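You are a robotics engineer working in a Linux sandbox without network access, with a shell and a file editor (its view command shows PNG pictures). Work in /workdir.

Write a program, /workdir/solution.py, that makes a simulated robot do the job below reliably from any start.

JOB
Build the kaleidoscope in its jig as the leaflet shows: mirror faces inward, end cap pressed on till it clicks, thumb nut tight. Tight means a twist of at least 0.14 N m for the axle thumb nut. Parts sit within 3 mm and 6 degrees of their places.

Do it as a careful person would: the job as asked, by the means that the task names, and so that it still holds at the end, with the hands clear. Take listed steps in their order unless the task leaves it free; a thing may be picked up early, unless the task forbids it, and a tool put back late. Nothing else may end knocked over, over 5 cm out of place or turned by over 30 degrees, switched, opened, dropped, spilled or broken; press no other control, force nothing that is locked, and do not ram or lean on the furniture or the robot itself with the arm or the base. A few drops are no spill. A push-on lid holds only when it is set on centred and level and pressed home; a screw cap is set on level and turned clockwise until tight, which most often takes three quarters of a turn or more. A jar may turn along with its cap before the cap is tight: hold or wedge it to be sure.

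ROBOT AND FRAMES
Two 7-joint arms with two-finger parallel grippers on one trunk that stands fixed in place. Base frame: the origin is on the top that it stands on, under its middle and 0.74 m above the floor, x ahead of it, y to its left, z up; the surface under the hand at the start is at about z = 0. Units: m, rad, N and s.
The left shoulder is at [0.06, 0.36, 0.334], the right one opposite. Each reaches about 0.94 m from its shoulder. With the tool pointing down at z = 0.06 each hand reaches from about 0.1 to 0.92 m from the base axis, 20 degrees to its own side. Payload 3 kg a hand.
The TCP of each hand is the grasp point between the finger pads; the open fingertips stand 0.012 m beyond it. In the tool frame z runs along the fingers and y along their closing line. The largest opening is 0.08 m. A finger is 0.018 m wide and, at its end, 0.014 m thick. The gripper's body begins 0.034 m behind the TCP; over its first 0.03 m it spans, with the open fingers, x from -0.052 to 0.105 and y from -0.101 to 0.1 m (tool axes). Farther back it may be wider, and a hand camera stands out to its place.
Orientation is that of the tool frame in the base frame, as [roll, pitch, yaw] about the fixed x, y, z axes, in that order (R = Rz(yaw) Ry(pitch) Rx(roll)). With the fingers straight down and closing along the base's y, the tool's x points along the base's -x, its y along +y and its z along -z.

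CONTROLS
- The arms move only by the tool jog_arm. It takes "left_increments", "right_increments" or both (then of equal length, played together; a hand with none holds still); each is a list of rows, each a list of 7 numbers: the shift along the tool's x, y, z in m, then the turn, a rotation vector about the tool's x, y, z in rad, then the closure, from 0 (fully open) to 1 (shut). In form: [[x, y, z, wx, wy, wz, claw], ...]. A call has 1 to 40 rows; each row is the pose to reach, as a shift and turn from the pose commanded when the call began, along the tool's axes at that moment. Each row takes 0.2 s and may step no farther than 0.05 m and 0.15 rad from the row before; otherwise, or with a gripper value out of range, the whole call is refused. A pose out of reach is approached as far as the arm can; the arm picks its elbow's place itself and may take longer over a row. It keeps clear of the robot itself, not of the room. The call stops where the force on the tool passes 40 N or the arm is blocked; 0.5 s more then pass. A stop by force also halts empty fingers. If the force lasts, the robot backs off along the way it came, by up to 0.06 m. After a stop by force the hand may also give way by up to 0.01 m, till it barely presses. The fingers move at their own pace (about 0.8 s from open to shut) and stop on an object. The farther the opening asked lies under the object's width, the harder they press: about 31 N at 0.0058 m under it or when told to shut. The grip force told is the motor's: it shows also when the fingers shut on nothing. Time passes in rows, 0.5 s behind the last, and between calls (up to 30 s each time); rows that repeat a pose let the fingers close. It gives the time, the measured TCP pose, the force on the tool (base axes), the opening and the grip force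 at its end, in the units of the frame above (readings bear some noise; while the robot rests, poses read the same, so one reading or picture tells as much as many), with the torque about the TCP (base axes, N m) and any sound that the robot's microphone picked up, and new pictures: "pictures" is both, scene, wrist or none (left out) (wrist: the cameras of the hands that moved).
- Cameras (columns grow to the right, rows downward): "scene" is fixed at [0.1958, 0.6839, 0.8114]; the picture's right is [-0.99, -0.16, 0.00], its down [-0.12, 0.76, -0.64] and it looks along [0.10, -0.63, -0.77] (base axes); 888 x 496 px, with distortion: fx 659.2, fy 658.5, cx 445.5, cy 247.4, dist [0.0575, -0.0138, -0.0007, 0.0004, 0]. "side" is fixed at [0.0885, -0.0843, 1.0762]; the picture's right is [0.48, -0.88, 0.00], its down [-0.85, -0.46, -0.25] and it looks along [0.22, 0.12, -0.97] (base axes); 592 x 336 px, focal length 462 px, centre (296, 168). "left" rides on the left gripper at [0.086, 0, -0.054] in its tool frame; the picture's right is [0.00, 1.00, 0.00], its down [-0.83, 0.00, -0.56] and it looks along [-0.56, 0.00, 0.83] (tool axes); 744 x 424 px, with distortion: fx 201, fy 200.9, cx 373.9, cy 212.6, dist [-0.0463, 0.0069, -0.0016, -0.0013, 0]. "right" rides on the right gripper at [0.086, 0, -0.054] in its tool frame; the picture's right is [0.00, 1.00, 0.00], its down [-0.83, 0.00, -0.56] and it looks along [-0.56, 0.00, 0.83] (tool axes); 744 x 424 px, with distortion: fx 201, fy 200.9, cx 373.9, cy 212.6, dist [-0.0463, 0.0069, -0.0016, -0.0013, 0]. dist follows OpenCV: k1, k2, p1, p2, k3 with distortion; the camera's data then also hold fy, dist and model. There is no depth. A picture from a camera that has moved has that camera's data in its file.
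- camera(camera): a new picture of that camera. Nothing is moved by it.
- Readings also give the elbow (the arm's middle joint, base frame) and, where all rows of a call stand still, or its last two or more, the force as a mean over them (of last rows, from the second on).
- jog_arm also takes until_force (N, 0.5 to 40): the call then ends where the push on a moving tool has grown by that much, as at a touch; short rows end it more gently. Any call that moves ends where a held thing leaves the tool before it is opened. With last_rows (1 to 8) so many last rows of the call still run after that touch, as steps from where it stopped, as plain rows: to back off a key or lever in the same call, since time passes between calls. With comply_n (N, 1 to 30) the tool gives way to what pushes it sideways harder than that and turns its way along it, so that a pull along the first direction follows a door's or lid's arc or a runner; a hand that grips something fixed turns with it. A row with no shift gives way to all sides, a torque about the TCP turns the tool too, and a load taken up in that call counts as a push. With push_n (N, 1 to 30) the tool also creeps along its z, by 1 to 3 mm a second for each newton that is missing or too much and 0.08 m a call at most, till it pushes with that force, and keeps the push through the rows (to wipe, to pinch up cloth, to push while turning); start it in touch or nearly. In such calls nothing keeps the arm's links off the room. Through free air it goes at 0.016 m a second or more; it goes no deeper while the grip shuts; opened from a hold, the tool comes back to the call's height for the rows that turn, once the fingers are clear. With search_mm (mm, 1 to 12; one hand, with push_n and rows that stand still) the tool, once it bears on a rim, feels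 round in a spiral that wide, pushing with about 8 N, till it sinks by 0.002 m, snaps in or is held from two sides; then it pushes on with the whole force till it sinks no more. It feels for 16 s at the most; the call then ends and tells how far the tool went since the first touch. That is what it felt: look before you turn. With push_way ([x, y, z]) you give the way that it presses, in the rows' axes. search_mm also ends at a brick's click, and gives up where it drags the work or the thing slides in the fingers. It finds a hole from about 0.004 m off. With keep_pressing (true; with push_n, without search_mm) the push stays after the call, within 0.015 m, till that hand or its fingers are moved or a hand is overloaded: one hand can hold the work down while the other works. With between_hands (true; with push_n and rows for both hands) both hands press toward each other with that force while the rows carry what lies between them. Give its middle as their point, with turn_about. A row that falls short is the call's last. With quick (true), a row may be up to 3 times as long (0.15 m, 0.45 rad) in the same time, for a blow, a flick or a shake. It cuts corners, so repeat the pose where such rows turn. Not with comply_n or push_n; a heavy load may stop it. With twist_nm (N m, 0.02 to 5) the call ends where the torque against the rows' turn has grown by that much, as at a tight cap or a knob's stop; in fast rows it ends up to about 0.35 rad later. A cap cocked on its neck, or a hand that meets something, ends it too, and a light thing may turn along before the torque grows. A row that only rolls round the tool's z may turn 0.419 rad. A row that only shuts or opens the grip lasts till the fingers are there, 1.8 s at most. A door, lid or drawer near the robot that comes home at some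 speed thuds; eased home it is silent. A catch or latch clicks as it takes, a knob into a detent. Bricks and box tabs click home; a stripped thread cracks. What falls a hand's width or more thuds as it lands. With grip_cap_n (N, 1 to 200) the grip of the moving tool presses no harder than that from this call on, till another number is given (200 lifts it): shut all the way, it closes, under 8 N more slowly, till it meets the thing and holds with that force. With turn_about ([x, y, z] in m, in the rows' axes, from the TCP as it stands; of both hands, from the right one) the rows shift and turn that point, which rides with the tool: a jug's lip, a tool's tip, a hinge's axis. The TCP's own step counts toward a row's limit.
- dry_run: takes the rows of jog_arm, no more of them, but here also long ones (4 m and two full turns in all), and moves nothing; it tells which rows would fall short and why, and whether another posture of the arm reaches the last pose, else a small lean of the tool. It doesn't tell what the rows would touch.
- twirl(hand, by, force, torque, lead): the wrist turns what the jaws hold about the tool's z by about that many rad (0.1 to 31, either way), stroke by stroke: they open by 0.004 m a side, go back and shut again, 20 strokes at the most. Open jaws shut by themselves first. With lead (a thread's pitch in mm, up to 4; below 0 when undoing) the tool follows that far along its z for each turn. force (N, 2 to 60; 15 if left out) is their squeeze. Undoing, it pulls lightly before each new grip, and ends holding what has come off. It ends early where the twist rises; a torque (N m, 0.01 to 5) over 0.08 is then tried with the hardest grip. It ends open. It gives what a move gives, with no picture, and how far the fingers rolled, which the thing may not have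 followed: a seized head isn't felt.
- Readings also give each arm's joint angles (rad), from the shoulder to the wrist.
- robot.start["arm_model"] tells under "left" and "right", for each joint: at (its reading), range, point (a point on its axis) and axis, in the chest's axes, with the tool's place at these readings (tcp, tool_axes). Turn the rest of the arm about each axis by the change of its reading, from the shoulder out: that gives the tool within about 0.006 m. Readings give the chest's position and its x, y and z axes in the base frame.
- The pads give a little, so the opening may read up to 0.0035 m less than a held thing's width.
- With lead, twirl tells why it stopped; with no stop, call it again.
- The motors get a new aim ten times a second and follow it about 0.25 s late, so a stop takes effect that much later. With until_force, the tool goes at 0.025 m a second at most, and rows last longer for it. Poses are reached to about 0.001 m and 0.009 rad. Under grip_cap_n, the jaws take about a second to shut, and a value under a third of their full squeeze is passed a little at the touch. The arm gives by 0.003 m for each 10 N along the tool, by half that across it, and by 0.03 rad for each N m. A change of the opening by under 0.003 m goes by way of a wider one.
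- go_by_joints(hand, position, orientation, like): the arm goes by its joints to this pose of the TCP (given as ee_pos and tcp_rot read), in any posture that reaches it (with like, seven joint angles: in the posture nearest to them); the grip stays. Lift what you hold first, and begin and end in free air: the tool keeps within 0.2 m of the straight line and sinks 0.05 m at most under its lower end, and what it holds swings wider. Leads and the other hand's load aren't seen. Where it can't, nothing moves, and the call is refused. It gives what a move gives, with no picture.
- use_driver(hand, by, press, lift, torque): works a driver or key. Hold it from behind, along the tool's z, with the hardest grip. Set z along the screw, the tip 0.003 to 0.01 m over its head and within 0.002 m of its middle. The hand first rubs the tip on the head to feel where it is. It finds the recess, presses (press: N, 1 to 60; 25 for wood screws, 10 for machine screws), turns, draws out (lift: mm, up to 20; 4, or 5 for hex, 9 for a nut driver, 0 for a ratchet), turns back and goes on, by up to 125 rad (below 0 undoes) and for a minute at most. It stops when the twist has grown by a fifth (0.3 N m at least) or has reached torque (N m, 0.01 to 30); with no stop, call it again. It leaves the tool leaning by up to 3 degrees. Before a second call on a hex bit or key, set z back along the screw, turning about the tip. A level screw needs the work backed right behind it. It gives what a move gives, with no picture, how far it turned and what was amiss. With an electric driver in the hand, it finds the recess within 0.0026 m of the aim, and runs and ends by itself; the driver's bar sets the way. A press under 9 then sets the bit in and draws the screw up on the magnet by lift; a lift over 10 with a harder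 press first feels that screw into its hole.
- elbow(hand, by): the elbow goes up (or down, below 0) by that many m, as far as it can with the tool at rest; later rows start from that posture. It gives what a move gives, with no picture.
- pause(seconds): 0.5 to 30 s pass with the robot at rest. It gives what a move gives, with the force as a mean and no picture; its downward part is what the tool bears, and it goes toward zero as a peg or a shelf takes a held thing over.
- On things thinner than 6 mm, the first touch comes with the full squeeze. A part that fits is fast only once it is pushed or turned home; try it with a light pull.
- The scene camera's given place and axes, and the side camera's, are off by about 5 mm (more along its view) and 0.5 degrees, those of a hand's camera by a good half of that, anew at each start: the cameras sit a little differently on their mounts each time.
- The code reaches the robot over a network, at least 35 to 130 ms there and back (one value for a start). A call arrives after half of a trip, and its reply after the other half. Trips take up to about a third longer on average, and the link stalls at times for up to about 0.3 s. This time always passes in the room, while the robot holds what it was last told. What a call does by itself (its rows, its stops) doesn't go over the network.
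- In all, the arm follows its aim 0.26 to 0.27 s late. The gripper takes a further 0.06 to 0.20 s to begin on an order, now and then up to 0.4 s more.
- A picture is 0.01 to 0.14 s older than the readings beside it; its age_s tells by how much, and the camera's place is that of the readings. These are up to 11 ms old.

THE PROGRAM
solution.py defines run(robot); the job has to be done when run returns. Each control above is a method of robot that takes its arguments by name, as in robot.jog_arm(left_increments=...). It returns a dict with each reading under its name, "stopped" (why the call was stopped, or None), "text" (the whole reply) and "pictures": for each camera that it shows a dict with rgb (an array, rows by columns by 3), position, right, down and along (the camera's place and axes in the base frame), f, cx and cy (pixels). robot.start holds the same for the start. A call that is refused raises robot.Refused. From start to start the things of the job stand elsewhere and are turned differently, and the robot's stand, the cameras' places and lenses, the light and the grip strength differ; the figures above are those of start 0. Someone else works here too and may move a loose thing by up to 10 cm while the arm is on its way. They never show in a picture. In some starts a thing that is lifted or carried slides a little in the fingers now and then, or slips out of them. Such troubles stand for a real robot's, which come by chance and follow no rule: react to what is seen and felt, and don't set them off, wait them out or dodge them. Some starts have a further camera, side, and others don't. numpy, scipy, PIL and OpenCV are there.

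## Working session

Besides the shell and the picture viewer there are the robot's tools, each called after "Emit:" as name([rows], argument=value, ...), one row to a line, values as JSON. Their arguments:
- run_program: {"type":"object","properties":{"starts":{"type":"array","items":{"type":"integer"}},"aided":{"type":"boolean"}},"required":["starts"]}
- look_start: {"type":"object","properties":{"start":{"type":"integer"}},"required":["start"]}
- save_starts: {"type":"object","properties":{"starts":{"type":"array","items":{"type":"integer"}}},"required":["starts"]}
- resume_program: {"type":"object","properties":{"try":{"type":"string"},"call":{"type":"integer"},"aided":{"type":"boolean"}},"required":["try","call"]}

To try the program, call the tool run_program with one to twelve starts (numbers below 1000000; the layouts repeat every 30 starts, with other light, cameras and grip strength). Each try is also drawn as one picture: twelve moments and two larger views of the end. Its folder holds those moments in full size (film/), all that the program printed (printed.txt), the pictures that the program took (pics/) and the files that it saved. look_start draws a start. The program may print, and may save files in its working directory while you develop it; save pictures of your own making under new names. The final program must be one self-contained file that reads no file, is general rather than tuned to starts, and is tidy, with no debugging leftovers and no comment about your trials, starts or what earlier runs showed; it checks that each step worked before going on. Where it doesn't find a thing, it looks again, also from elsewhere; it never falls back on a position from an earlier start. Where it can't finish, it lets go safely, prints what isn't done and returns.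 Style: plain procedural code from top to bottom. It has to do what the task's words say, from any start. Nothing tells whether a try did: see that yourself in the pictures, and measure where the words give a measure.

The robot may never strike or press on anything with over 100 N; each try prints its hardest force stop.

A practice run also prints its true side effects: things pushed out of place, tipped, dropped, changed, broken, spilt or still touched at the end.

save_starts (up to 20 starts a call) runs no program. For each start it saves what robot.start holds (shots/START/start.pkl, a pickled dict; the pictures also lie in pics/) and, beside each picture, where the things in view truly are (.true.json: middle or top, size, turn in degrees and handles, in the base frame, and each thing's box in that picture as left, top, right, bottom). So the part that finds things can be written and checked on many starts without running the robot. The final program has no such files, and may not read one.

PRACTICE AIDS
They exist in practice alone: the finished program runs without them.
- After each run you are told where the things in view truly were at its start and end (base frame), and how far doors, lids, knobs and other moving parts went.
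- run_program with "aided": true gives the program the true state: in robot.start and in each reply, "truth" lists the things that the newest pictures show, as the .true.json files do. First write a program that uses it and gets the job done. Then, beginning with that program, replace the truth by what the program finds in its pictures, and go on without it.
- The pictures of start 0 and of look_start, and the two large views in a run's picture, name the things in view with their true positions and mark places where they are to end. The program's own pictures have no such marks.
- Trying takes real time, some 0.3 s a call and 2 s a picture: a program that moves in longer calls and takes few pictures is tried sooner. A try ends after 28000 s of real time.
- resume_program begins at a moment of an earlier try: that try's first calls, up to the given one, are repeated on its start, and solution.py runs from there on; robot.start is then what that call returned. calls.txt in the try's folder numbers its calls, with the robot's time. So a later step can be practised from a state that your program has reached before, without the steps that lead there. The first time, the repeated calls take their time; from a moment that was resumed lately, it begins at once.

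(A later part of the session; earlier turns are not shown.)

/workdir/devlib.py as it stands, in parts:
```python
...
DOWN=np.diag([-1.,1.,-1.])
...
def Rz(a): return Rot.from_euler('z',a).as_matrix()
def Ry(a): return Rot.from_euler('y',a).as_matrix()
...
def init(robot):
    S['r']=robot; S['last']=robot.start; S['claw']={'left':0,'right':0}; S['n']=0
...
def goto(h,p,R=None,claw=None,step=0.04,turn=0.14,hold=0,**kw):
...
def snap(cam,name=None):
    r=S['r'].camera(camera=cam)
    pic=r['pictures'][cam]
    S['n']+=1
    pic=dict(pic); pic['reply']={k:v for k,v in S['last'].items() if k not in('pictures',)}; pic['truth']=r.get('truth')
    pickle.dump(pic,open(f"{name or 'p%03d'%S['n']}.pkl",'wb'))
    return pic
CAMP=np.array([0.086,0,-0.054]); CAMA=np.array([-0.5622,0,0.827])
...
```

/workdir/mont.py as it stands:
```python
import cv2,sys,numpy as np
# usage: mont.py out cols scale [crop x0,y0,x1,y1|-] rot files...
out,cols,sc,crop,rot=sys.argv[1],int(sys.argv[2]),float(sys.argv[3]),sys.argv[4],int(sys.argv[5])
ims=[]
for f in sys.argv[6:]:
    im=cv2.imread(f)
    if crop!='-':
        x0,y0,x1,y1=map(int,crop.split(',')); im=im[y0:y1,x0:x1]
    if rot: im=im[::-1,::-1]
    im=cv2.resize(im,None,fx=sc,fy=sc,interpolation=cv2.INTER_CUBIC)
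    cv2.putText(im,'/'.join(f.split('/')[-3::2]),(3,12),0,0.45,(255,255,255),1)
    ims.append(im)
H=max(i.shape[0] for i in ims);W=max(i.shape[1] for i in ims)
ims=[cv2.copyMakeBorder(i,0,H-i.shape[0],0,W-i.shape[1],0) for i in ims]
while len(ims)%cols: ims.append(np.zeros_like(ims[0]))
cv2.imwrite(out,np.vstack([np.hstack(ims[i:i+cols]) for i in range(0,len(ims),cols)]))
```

View /workdir/v/a.png

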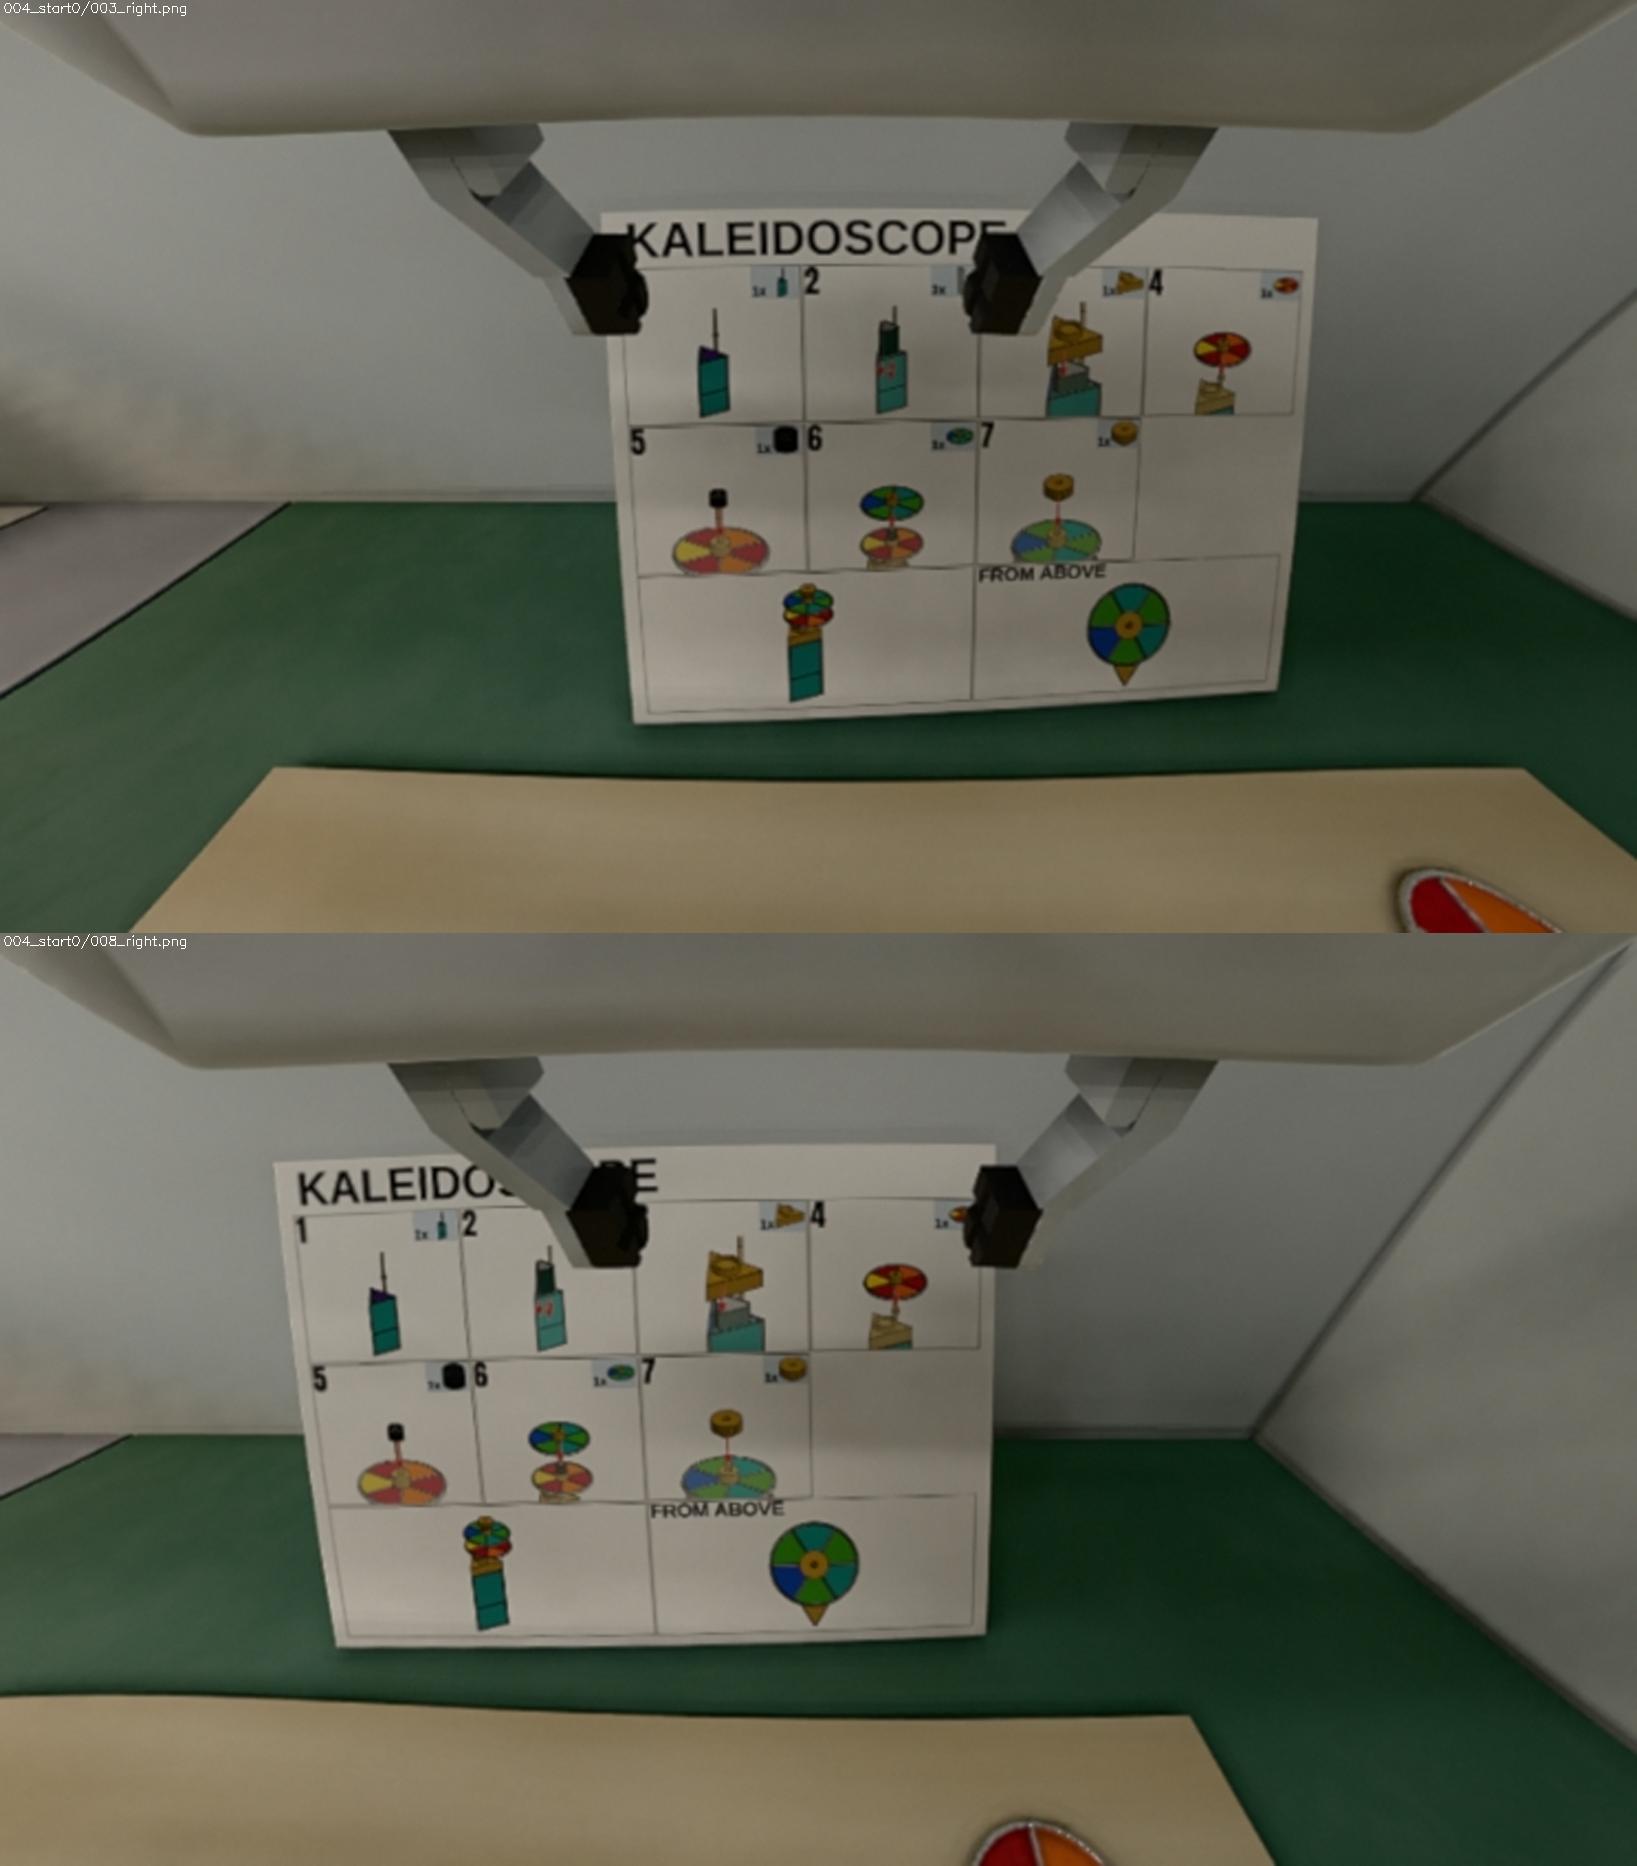

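View /workdir/v/b.png

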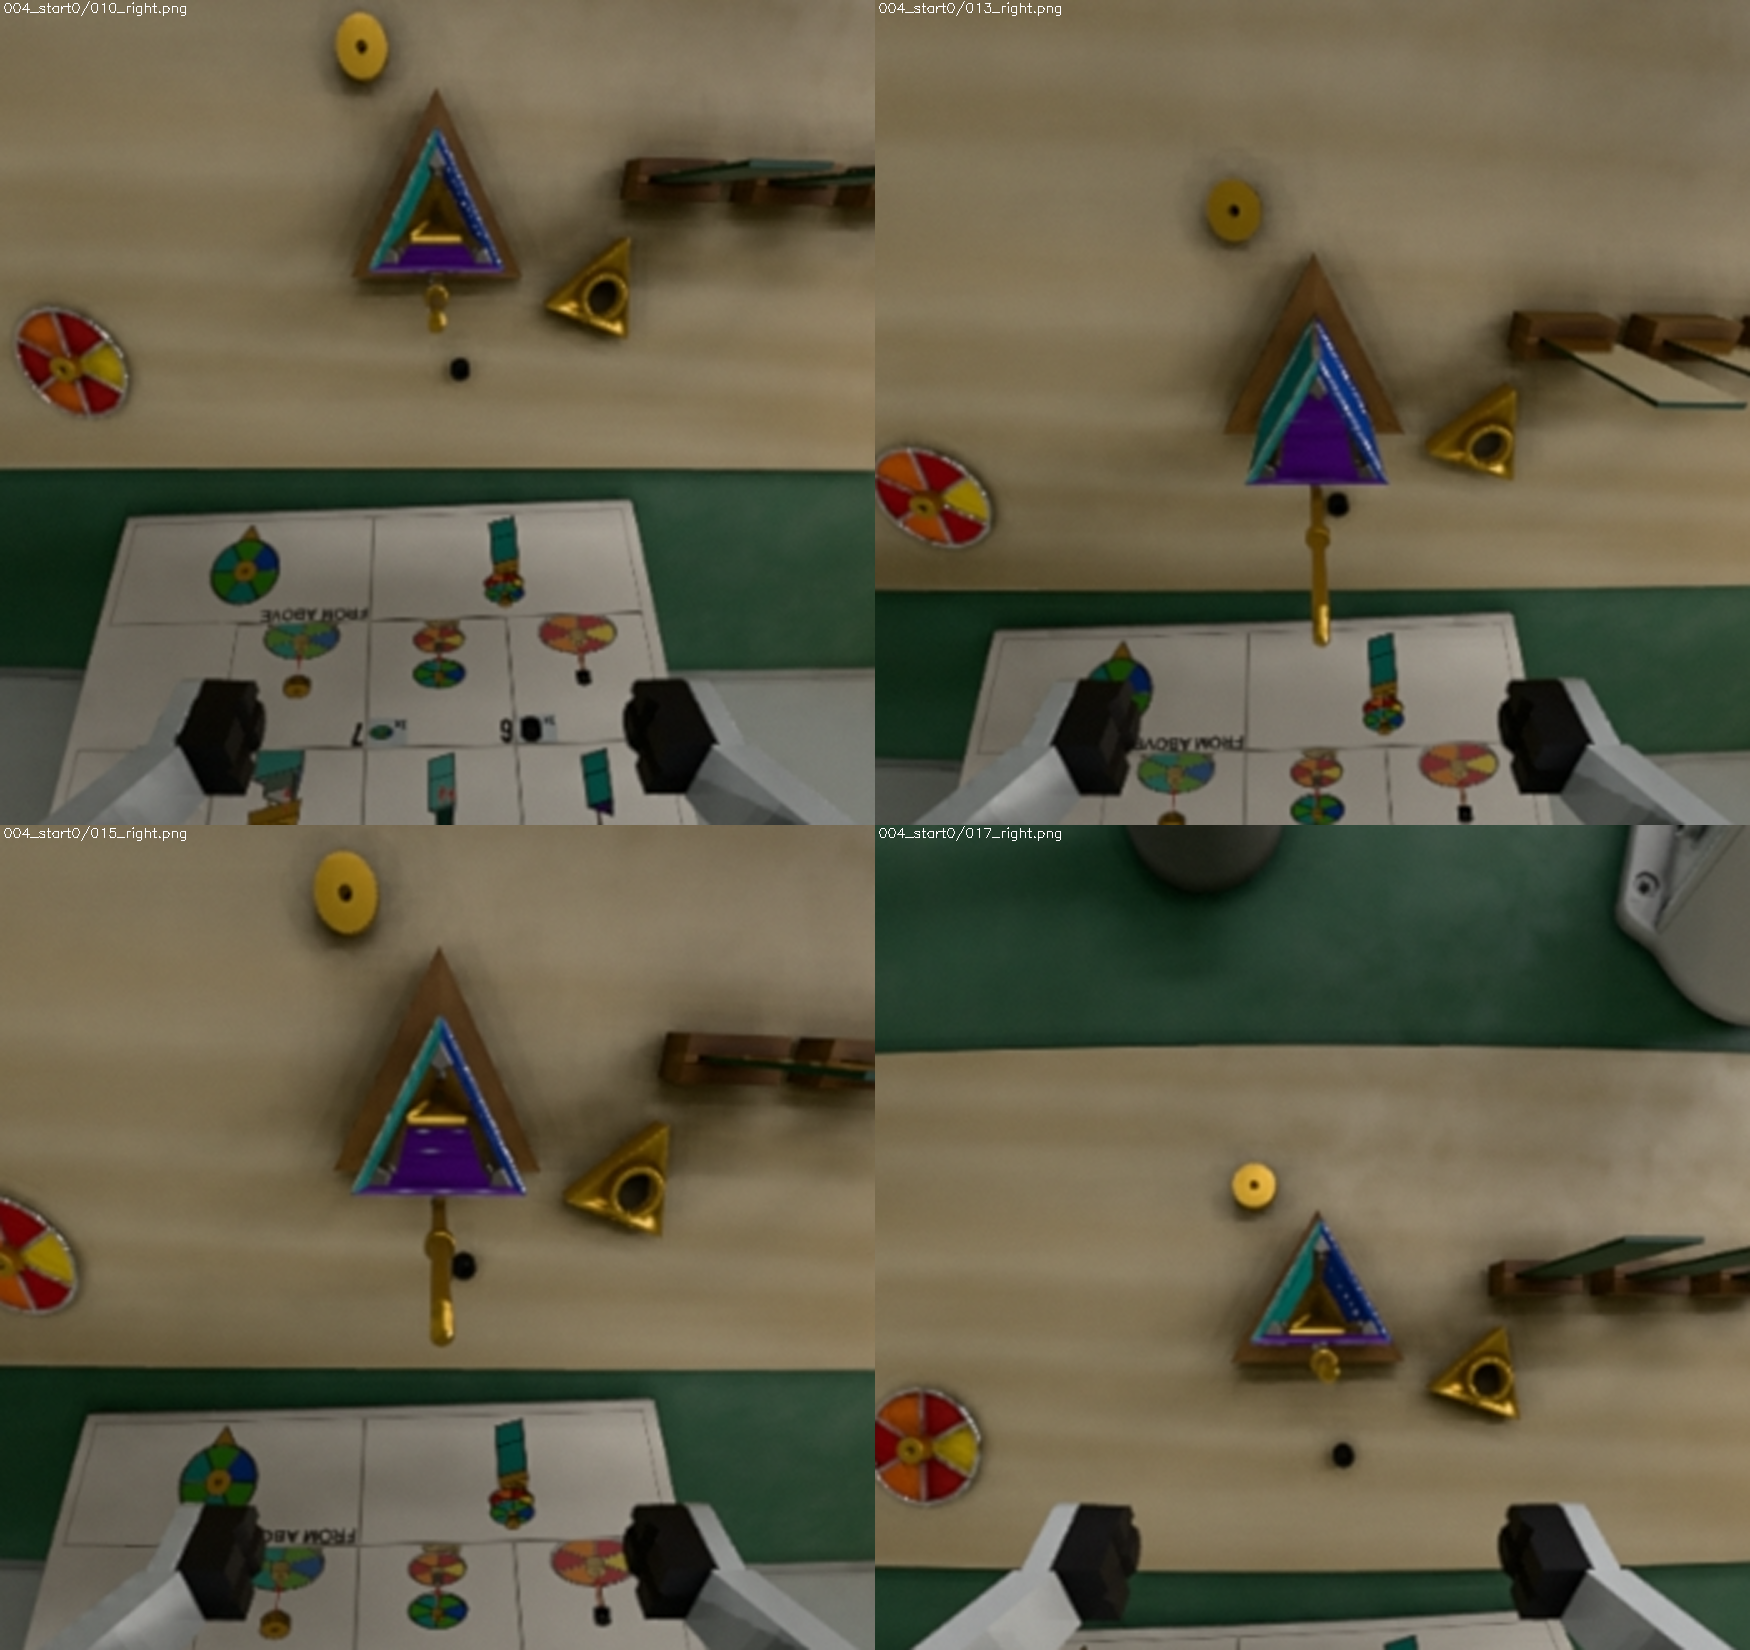

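```bash
cd /workdir; cat >> devlib.py <<'E'
def camat(h,c,R,name=None):
    p=np.array(c)-R@CAMP
    goto(h,p,R); return snap(h,name)
E
cat > solution.py <<'E'
import sys
sys.path.insert(0,'/workdir')
from devlib import *
def run(robot):
    init(robot)
    goto('left',[0.35,0.6,0.40],DOWN)
    # leaflet close
    R=Ry(-0.8)@DOWN
    goto('right',[0.55,-0.08,0.33],R)
    for y in (-0.1,-0.02,0.07):
        goto('right',[0.615,y,0.245],R); snap('right')
    goto('right',[0.5,0.0,0.33],DOWN)
    # barrel from above, hand turned
    R=Rz(np.pi/2)@DOWN   # camera on -y side... tool x = -y
    goto('right',[0.40,0.0,0.33],Rz(-np.pi/2)@DOWN)
    R=Rz(-np.pi/2)@DOWN  # tool x = +y, fingers on -y side of camera
    camat('right',[0.31,0.07,0.30],R)
    camat('right',[0.31,0.07,0.235],R)
    camat('right',[0.30,0.06,0.235],R)
    goto('right',[0.31,-0.02,0.33],R)
    goto('right',[0.25,0.07,0.33],DOWN)
    # barrel from the robot's side, low
    goto('right',[0.26,0.07,0.16],DOWN); snap('right')
    goto('right',[0.26,0.07,0.13],DOWN); snap('right')
    goto('right',[0.26,0.07,0.30],DOWN)
    # red wheel
    goto('right',[0.40,-0.18,0.30],DOWN)
    goto('right',[0.404,-0.181,0.05],DOWN); snap('right')
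    goto('right',[0.48,-0.181,0.05],DOWN); snap('right')
    goto('right',[0.404,-0.181,0.06],DOWN)
    goto('right',[0.404,-0.181,0.06],Ry(-0.35)@DOWN); snap('right')
    goto('right',[0.404,-0.181,0.30],DOWN)
    # green
    goto('right',[0.243,-0.295,0.30],DOWN)
    goto('right',[0.243,-0.295,0.06],DOWN); snap('right')
    goto('right',[0.243,-0.295,0.30],DOWN)
    # nut
    goto('right',[0.22,0.033,0.30],DOWN)
    goto('right',[0.22,0.033,0.06],DOWN); snap('right')
    goto('right',[0.22,0.033,0.30],DOWN)
    # mirrors from the front
    goto('right',[0.22,0.2,0.30],DOWN)
    goto('right',[0.25,0.2,0.12],DOWN); snap('right')
    goto('right',[0.25,0.2,0.30],DOWN)
    goto('right',[0.40,0.2,0.20],DOWN); snap('right')
    goto('right',[0.42,0.18,0.13],DOWN); snap('right')
    goto('right',[0.42,0.18,0.3],DOWN)
E
```

```text
(no output)
```

Emit:
run_program(starts=[0], aided=true)

```text
start 0: the program ran to its end; ended at 53 s after 49 calls; force stops 0; side effects: none; picture: runs/005_start0/film.png
truly, at the start (base frame, m): mirror strip middle [0.299, 0.2, 0.077], turned -90.0 degrees; mirror strip middle [0.299, 0.265, 0.077], turned -90.0 degrees; mirror strip middle [0.299, 0.33, 0.077], turned -90.0 degrees; red colour wheel middle [0.404, -0.181, 0.019], turned -122.0 degrees; green colour wheel middle [0.243, -0.295, 0.018], turned 57.0 degrees; black spacer middle [0.408, 0.086, 0.017], turned 41.0 degrees; brass end cap middle [0.352, 0.173, 0.024], turned -109.0 degrees; axle thumb nut middle [0.245, 0.033, 0.019], turned 123.0 degrees; kaleidoscope leaflet middle [0.622, 0.023, 0.133], turned -88.0 degrees; kaleidoscope barrel middle [0.317, 0.07, 0.106], turned -90.0 degrees; kaleidoscope work board middle [0.32, 0.07, 0.021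], turned -90.0 degrees
truly, at the end (base frame, m): mirror strip middle [0.299, 0.2, 0.077], turned -90.0 degrees; mirror strip middle [0.299, 0.265, 0.077], turned -90.0 degrees; mirror strip middle [0.299, 0.33, 0.077], turned -90.0 degrees; red colour wheel middle [0.406, -0.085, 0.019], turned -121.0 degrees; green colour wheel middle [0.243, -0.295, 0.018], turned 57.0 degrees; black spacer middle [0.408, 0.086, 0.017], turned 41.0 degrees; brass end cap middle [0.352, 0.173, 0.024], turned -109.0 degrees; axle thumb nut middle [0.245, 0.033, 0.019], turned 123.0 degrees; kaleidoscope barrel middle [0.317, 0.07, 0.106], turned -90.0 degrees; kaleidoscope work board middle [0.32, 0.07, 0.021], turned -90.0 degrees; kaleidoscope leaflet middle [0.622, 0.023, 0.133], turned -88.0 degrees; label middle [0.249, 0.8, 0.075], turned -90.0 degrees; label feeder middle [0.286, 0.8, 0.038], turned -90.0 degrees
 0.03, 0.04] w 0.0804 0.0  
goto right [0.26 0.07 0.3 ] err [-0.9  0.6 -2.3] [ 0.03 -0.23 -0.03] F [-0.4, 0.1, -0.5] M [-0.03, 0.02, -0.01] w 0.0804 0.1  
goto right [ 0.4  -0.18  0.3 ] err [ 1.1 -0.5 -0.6] [-0.09  0.52  0.32] F [0.2, -0.2, 0.3] M [0.01, -0.03, -0.03] w 0.0804 0.0  
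goto right [ 0.404 -0.181  0.05 ] err [ 3.2 -0.9 -2. ] [-0.44  0.   -0.32] F [-0.1, -0.8, 0.6] M [-0.03, 0.05, 0.0] w 0.0804 0.0  
goto right [ 0.48  -0.181  0.05 ] err [-0.4  0.1  1.9] [ 0.21 -0.23  0.21] F [0.2, 0.1, -0.2] M [-0.01, 0.02, -0.01] w 0.0804 0.0  
goto right [ 0.404 -0.181  0.06 ] err [-1.1  0.3  1.1] [ 0.21 -0.17 -0.43] F [-0.1, 0.0, 0.0] M [-0.01, 0.02, 0.03] w 0.0804 0.1  
goto right [ 0.404 -0.181  0.06 ] err [-0.8  0.1  0.1] [0.03 0.   0.45] F [-0.5, 0.2, -1.3] M [0.03, 0.01, 0.0] w 0.0804 0.1  
goto right [ 0.404 -0.181  0.3  ] err [ 0.8 -0.9 -0.6] [ 0.09 -0.17  0.09] F [-0.9, 0.4, -0.3] M [-0.01, 0.01, -0.02] w 0.0804 0.0  
goto right [ 0.243 -0.295  0.3  ] err [6.8 6.5 2.1] [ 0.03  0.11 -0.32] F [-0.8, 0.0, -0.2] M [-0.01, -0.03, -0.04] w 0.0804 0.0  
goto right [ 0.243 -0.295  0.06 ] err [  6.9   6.5 242.2] [-0.21  0.29 -0.32] F [-0.2, -0.6, -0.9] M [0.02, -0.03, 0.02] w 0.0804 0.1  
goto right [ 0.243 -0.295  0.3  ] err [6.9 6.5 2.1] [-0.21  0.29 -0.32] F [0.9, 0.0, -0.8] M [-0.01, -0.01, -0.02] w 0.0804 0.0  
goto right [0.22  0.033 0.3  ] err [  9.7 -80.6   0.5] [-0.26 -0.    0.09] F [-0.1, 0.1, 0.0] M [-0.03, 0.01, 0.01] w 0.0804 0.0  
goto right [0.22  0.033 0.06 ] err [  9.  -76.8 228.1] [-0.09 -0.    0.09] F [0.3, 0.8, -0.3] M [-0.01, 0.01, -0.01] w 0.0804 0.0  
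goto right [0.22  0.033 0.3  ] err [  9.  -76.9 -11.8] [-0.09 -0.    0.09] F [-0.2, -0.1, 0.5] M [0.03, 0.01, -0.01] w 0.0804 0.0  
goto right [0.22 0.2  0.3 ] err [   9.  -243.9  -11.8] [-0.09 -0.    0.09] F [0.1, -1.1, -0.4] M [-0.02, -0.01, 0.02] w 0.0804 0.1  
goto right [0.25 0.2  0.12] err [ -21.  -243.9  168.2] [-0.09 -0.    0.09] F [0.2, -0.1, 0.3] M [0.03, 0.0, -0.01] w 0.0804 0.0  
goto right [0.25 0.2  0.3 ] err [ -21.  -243.9  -11.8] [-0.09 -0.    0.09] F [1.1, -0.4, -0.2] M [0.01, 0.01, 0.02] w 0.0804 0.1  
goto right [0.4 0.2 0.2] err [-131.8 -190.1   67.6] [-0.32  0.11  0.09] F [0.7, -0.3, -0.2] M [0.01, -0.02, -0.01] w 0.0804 0.0  
goto right [0.42 0.18 0.13] err [ 0.8 -3.2  0. ] [0.09 0.   0.03] F [0.2, -0.5, 0.0] M [0.07, 0.05, -0.01] w 0.0804 0.0  
goto right [0.42 0.18 0.3 ] err [-1.9  2.3  2.2] [ 0.32 -0.11  0.02] F [0.2, -0.3, 0.9] M [0.01, -0.01, 0.0] w 0.0804 0.2
```

```bash
cd /workdir; cut -c1-200 runs/005_start0/printed.txt; ls runs/005_start0/pics/*.png; cat runs/005_start0/calls.txt | tr '\n' ';'
```

```text
goto left [0.35 0.6  0.4 ] err [1.6 0.1 2. ] [-0.21 -0.11 -0.09] F [-0.6, -0.4, -0.5] M [0.02, 0.04, 0.0] w 0.08 0.1  
goto right [ 0.55 -0.08  0.33] err [-0.5 -0.7 -0.5] [ 0.22 -0.17  0.02] F [0.7, 0.0, 0.4] M [-0.01, 0.02, 0.0] w 0.0804 0.1  
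goto right [ 0.615 -0.1    0.245] err [1.  0.  1.1] [-0.34  0.06 -0.03] F [-0.2, -0.4, -0.4] M [0.0, -0.02, 0.02] w 0.0804 0.1  
goto right [ 0.615 -0.02   0.245] err [-0.8  0.4 -0.2] [ 0.06  0.23 -0.03] F [-0.6, 0.0, 0.3] M [0.01, 0.01, 0.03] w 0.0804 0.0  
goto right [0.615 0.07  0.245] err [-0.5 -0.2 -0.1] [ 0.02 -0.06 -0.07] F [-0.9, 0.1, 0.2] M [-0.02, -0.01, -0.02] w 0.0804 0.0  
goto right [0.5  0.   0.33] err [ 0.6 -1.1 -2.5] [ 0.09 -0.23  0.21] F [-0.3, -0.3, -0.8] M [0.0, -0.02, -0.03] w 0.0804 0.0  
goto right [0.4  0.   0.33] err [0. 1. 2.] [-0.17  0.38 -0.1 ] F [-0.4, 0.4, -0.9] M [0.02, 0.0, -0.02] w 0.0804 0.0  
goto right [ 0.31  -0.016  0.246] err [ 2.1 -1.9 -1. ] [-0.12 -0.32 -0.27] F [0.6, -0.4, 0.6] M [-0.03, 0.0, -0.01] w 0.0804 0.0  
goto right [ 0.31  -0.016  0.181] err [-1.9  2.5  2.9] [ 0.23 -0.02  0.18] F [-0.1, -0.1, 0.1] M [0.0, 0.0, 0.03] w 0.0804 0.2  
goto right [ 0.3   -0.026  0.181] err [ 0.6 -0.2 -1.1] [ 0.29 -0.02  0.18] F [0.6, 0.8, -0.5] M [-0.04, 0.01, 0.0] w 0.0804 0.1  
goto right [ 0.31 -0.02  0.33] err [ 0.4  0.8 -0.7] [-0.11 -0.09  0.13] F [-0.4, -0.1, -1.2] M [0.0, 0.04, 0.03] w 0.0804 0.1  
goto right [0.25 0.07 0.33] err [-0.3 -0.6  0.3] [-0.32  0.12 -0.32] F [0.8, 0.1, 0.2] M [0.0, 0.03, -0.02] w 0.0804 0.2  
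goto right [0.26 0.07 0.16] err [0.8 0.5 1.1] [0.09 0.11 0.03] F [0.4, -0.3, 0.5] M [0.01, 0.0, 0.0] w 0.0804 0.1  
goto right [0.26 0.07 0.13] err [-1.1  1.1  0.5] [0.21 0.   0.03] F [0.2, -0.6, -0.6] M [0.0, 0.03, 0.04] w 0.0804 0.0  
goto right [0.26 0.07 0.3 ] err [-0.9  0.6 -2.3] [ 0.03 -0.23 -0.03] F [-0.4, 0.1, -0.5] M [-0.03, 0.02, -0.01] w 0.0804 0.1  
goto right [ 0.4  -0.18  0.3 ] err [ 1.1 -0.5 -0.6] [-0.09  0.52  0.32] F [0.2, -0.2, 0.3] M [0.01, -0.03, -0.03] w 0.0804 0.0  
goto right [ 0.404 -0.181  0.05 ] err [ 3.2 -0.9 -2. ] [-0.44  0.   -0.32] F [-0.1, -0.8, 0.6] M [-0.03, 0.05, 0.0] w 0.0804 0.0  
goto right [ 0.48  -0.181  0.05 ] err [-0.4  0.1  1.9] [ 0.21 -0.23  0.21] F [0.2, 0.1, -0.2] M [-0.01, 0.02, -0.01] w 0.0804 0.0  
goto right [ 0.404 -0.181  0.06 ] err [-1.1  0.3  1.1] [ 0.21 -0.17 -0.43] F [-0.1, 0.0, 0.0] M [-0.01, 0.02, 0.03] w 0.0804 0.1  
goto right [ 0.404 -0.181  0.06 ] err [-0.8  0.1  0.1] [0.03 0.   0.45] F [-0.5, 0.2, -1.3] M [0.03, 0.01, 0.0] w 0.0804 0.1  
goto right [ 0.404 -0.181  0.3  ] err [ 0.8 -0.9 -0.6] [ 0.09 -0.17  0.09] F [-0.9, 0.4, -0.3] M [-0.01, 0.01, -0.02] w 0.0804 0.0  
goto right [ 0.243 -0.295  0.3  ] err [6.8 6.5 2.1] [ 0.03  0.11 -0.32] F [-0.8, 0.0, -0.2] M [-0.01, -0.03, -0.04] w 0.0804 0.0  
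goto right [ 0.243 -0.295  0.06 ] err [  6.9   6.5 242.2] [-0.21  0.29 -0.32] F [-0.2, -0.6, -0.9] M [0.02, -0.03, 0.02] w 0.0804 0.1  
goto right [ 0.243 -0.295  0.3  ] err [6.9 6.5 2.1] [-0.21  0.29 -0.32] F [0.9, 0.0, -0.8] M [-0.01, -0.01, -0.02] w 0.0804 0.0  
goto right [0.22  0.033 0.3  ] err [  9.7 -80.6   0.5] [-0.26 -0.    0.09] F [-0.1, 0.1, 0.0] M [-0.03, 0.01, 0.01] w 0.0804 0.0  
goto right [0.22  0.033 0.06 ] err [  9.  -76.8 228.1] [-0.09 -0.    0.09] F [0.3, 0.8, -0.3] M [-0.01, 0.01, -0.01] w 0.0804 0.0  
goto right [0.22  0.033 0.3  ] err [  9.  -76.9 -11.8] [-0.09 -0.    0.09] F [-0.2, -0.1, 0.5] M [0.03, 0.01, -0.01] w 0.0804 0.0  
goto right [0.22 0.2  0.3 ] err [   9.  -243.9  -11.8] [-0.09 -0.    0.09] F [0.1, -1.1, -0.4] M [-0.02, -0.01, 0.02] w 0.0804 0.1  
goto right [0.25 0.2  0.12] err [ -21.  -243.9  168.2] [-0.09 -0.    0.09] F [0.2, -0.1, 0.3] M [0.03, 0.0, -0.01] w 0.0804 0.0  
goto right [0.25 0.2  0.3 ] err [ -21.  -243.9  -11.8] [-0.09 -0.    0.09] F [1.1, -0.4, -0.2] M [0.01, 0.01, 0.02] w 0.0804 0.1  
goto right [0.4 0.2 0.2] err [-131.8 -190.1   67.6] [-0.32  0.11  0.09] F [0.7, -0.3, -0.2] M [0.01, -0.02, -0.01] w 0.0804 0.0  
goto right [0.42 0.18 0.13] err [ 0.8 -3.2  0. ] [0.09 0.   0.03] F [0.2, -0.5, 0.0] M [0.07, 0.05, -0.01] w 0.0804 0.0  
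goto right [0.42 0.18 0.3 ] err [-1.9  2.3  2.2] [ 0.32 -0.11  0.02] F [0.2, -0.3, 0.9] M [0.01, -0.01, 0.0] w 0.0804 0.2  
runs/005_start0/pics/000_left.png
runs/005_start0/pics/000_right.png
runs/005_start0/pics/000_scene.png
runs/005_start0/pics/000_side.png
runs/005_start0/pics/004_right.png
runs/005_start0/pics/007_right.png
runs/005_start0/pics/009_right.png
runs/005_start0/pics/014_right.png
runs/005_start0/pics/016_right.png
runs/005_start0/pics/018_right.png
runs/005_start0/pics/023_right.png
runs/005_start0/pics/026_right.png
runs/005_start0/pics/031_right.png
runs/005_start0/pics/033_right.png
runs/005_start0/pics/036_right.png
runs/005_start0/pics/041_right.png
runs/005_start0/pics/046_right.png
runs/005_start0/pics/050_right.png
runs/005_start0/pics/054_right.png
runs/005_start0/pics/056_right.png
1 1.9 s jog_arm;2 3.7 s jog_arm;3 5.0 s jog_arm;4 5.1 s camera;5 6.5 s jog_arm;6 6.6 s camera;7 7.9 s jog_arm;8 8.0 s camera;9 9.9 s jog_arm;10 13.1 s jog_arm;11 14.5 s jog_arm;12 14.7 s camera;13 15.8 s jog_arm;14 15.9 s camera;15 16.8 s jog_arm;16 16.9 s camera;17 18.4 s jog_arm;18 21.4 s jog_arm;19 23.1 s jog_arm;20 23.3 s camera;21 24.1 s jog_arm;22 24.2 s camera;23 25.9 s jog_arm;24 28.2 s jog_arm;25 30.2 s jog_arm;26 30.4 s camera;27 31.4 s jog_arm;28 31.6 s camera;29 32.7 s jog_arm;30 35.0 s jog_arm;31 35.1 s camera;32 37.8 s jog_arm;33 39.5 s jog_arm;34 40.3 s jog_arm;35 40.4 s camera;36 41.3 s jog_arm;37 43.4 s jog_arm;38 44.3 s jog_arm;39 44.4 s camera;40 45.3 s jog_arm;41 46.1 s jog_arm;42 47.0 s jog_arm;43 47.1 s camera;44 48.0 s jog_arm;45 49.1 s jog_arm;46 49.2 s camera;47 51.6 s jog_arm;48 51.8 s camera;49 53.4 s jog_arm;
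```

View /workdir/runs/005_start0/film.png

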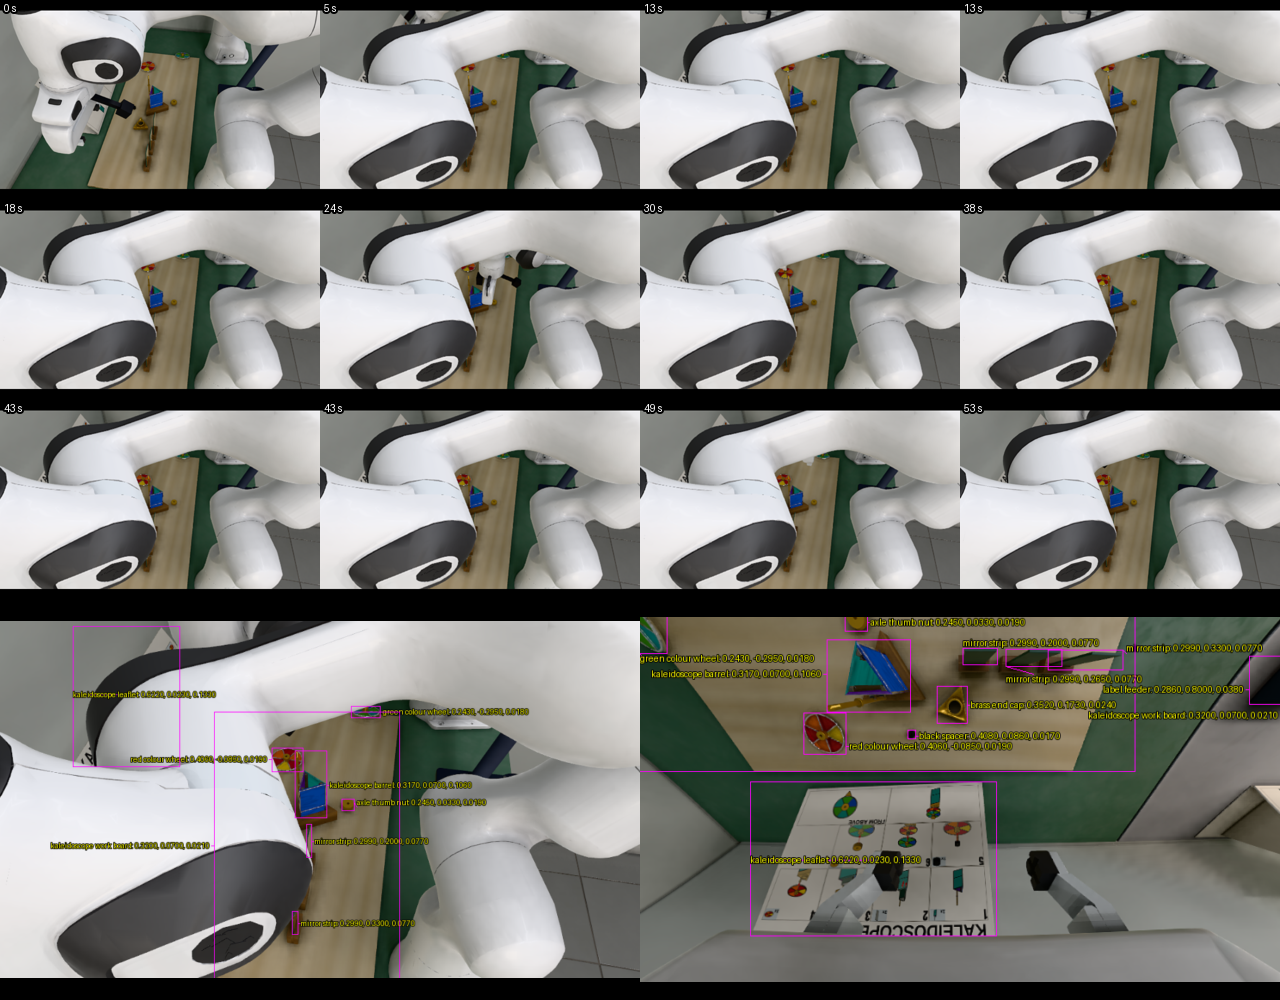

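```bash
cd /workdir; P=runs/005_start0/pics; python3 mont.py v/a.png 1 2.2 - 1 $P/004_right.png $P/009_right.png;  python3 mont.py v/b.png 2 4 270,0,490,200 0 $P/014_right.png $P/016_right.png $P/018_right.png $P/023_right.png
```

```text
(no output)
```

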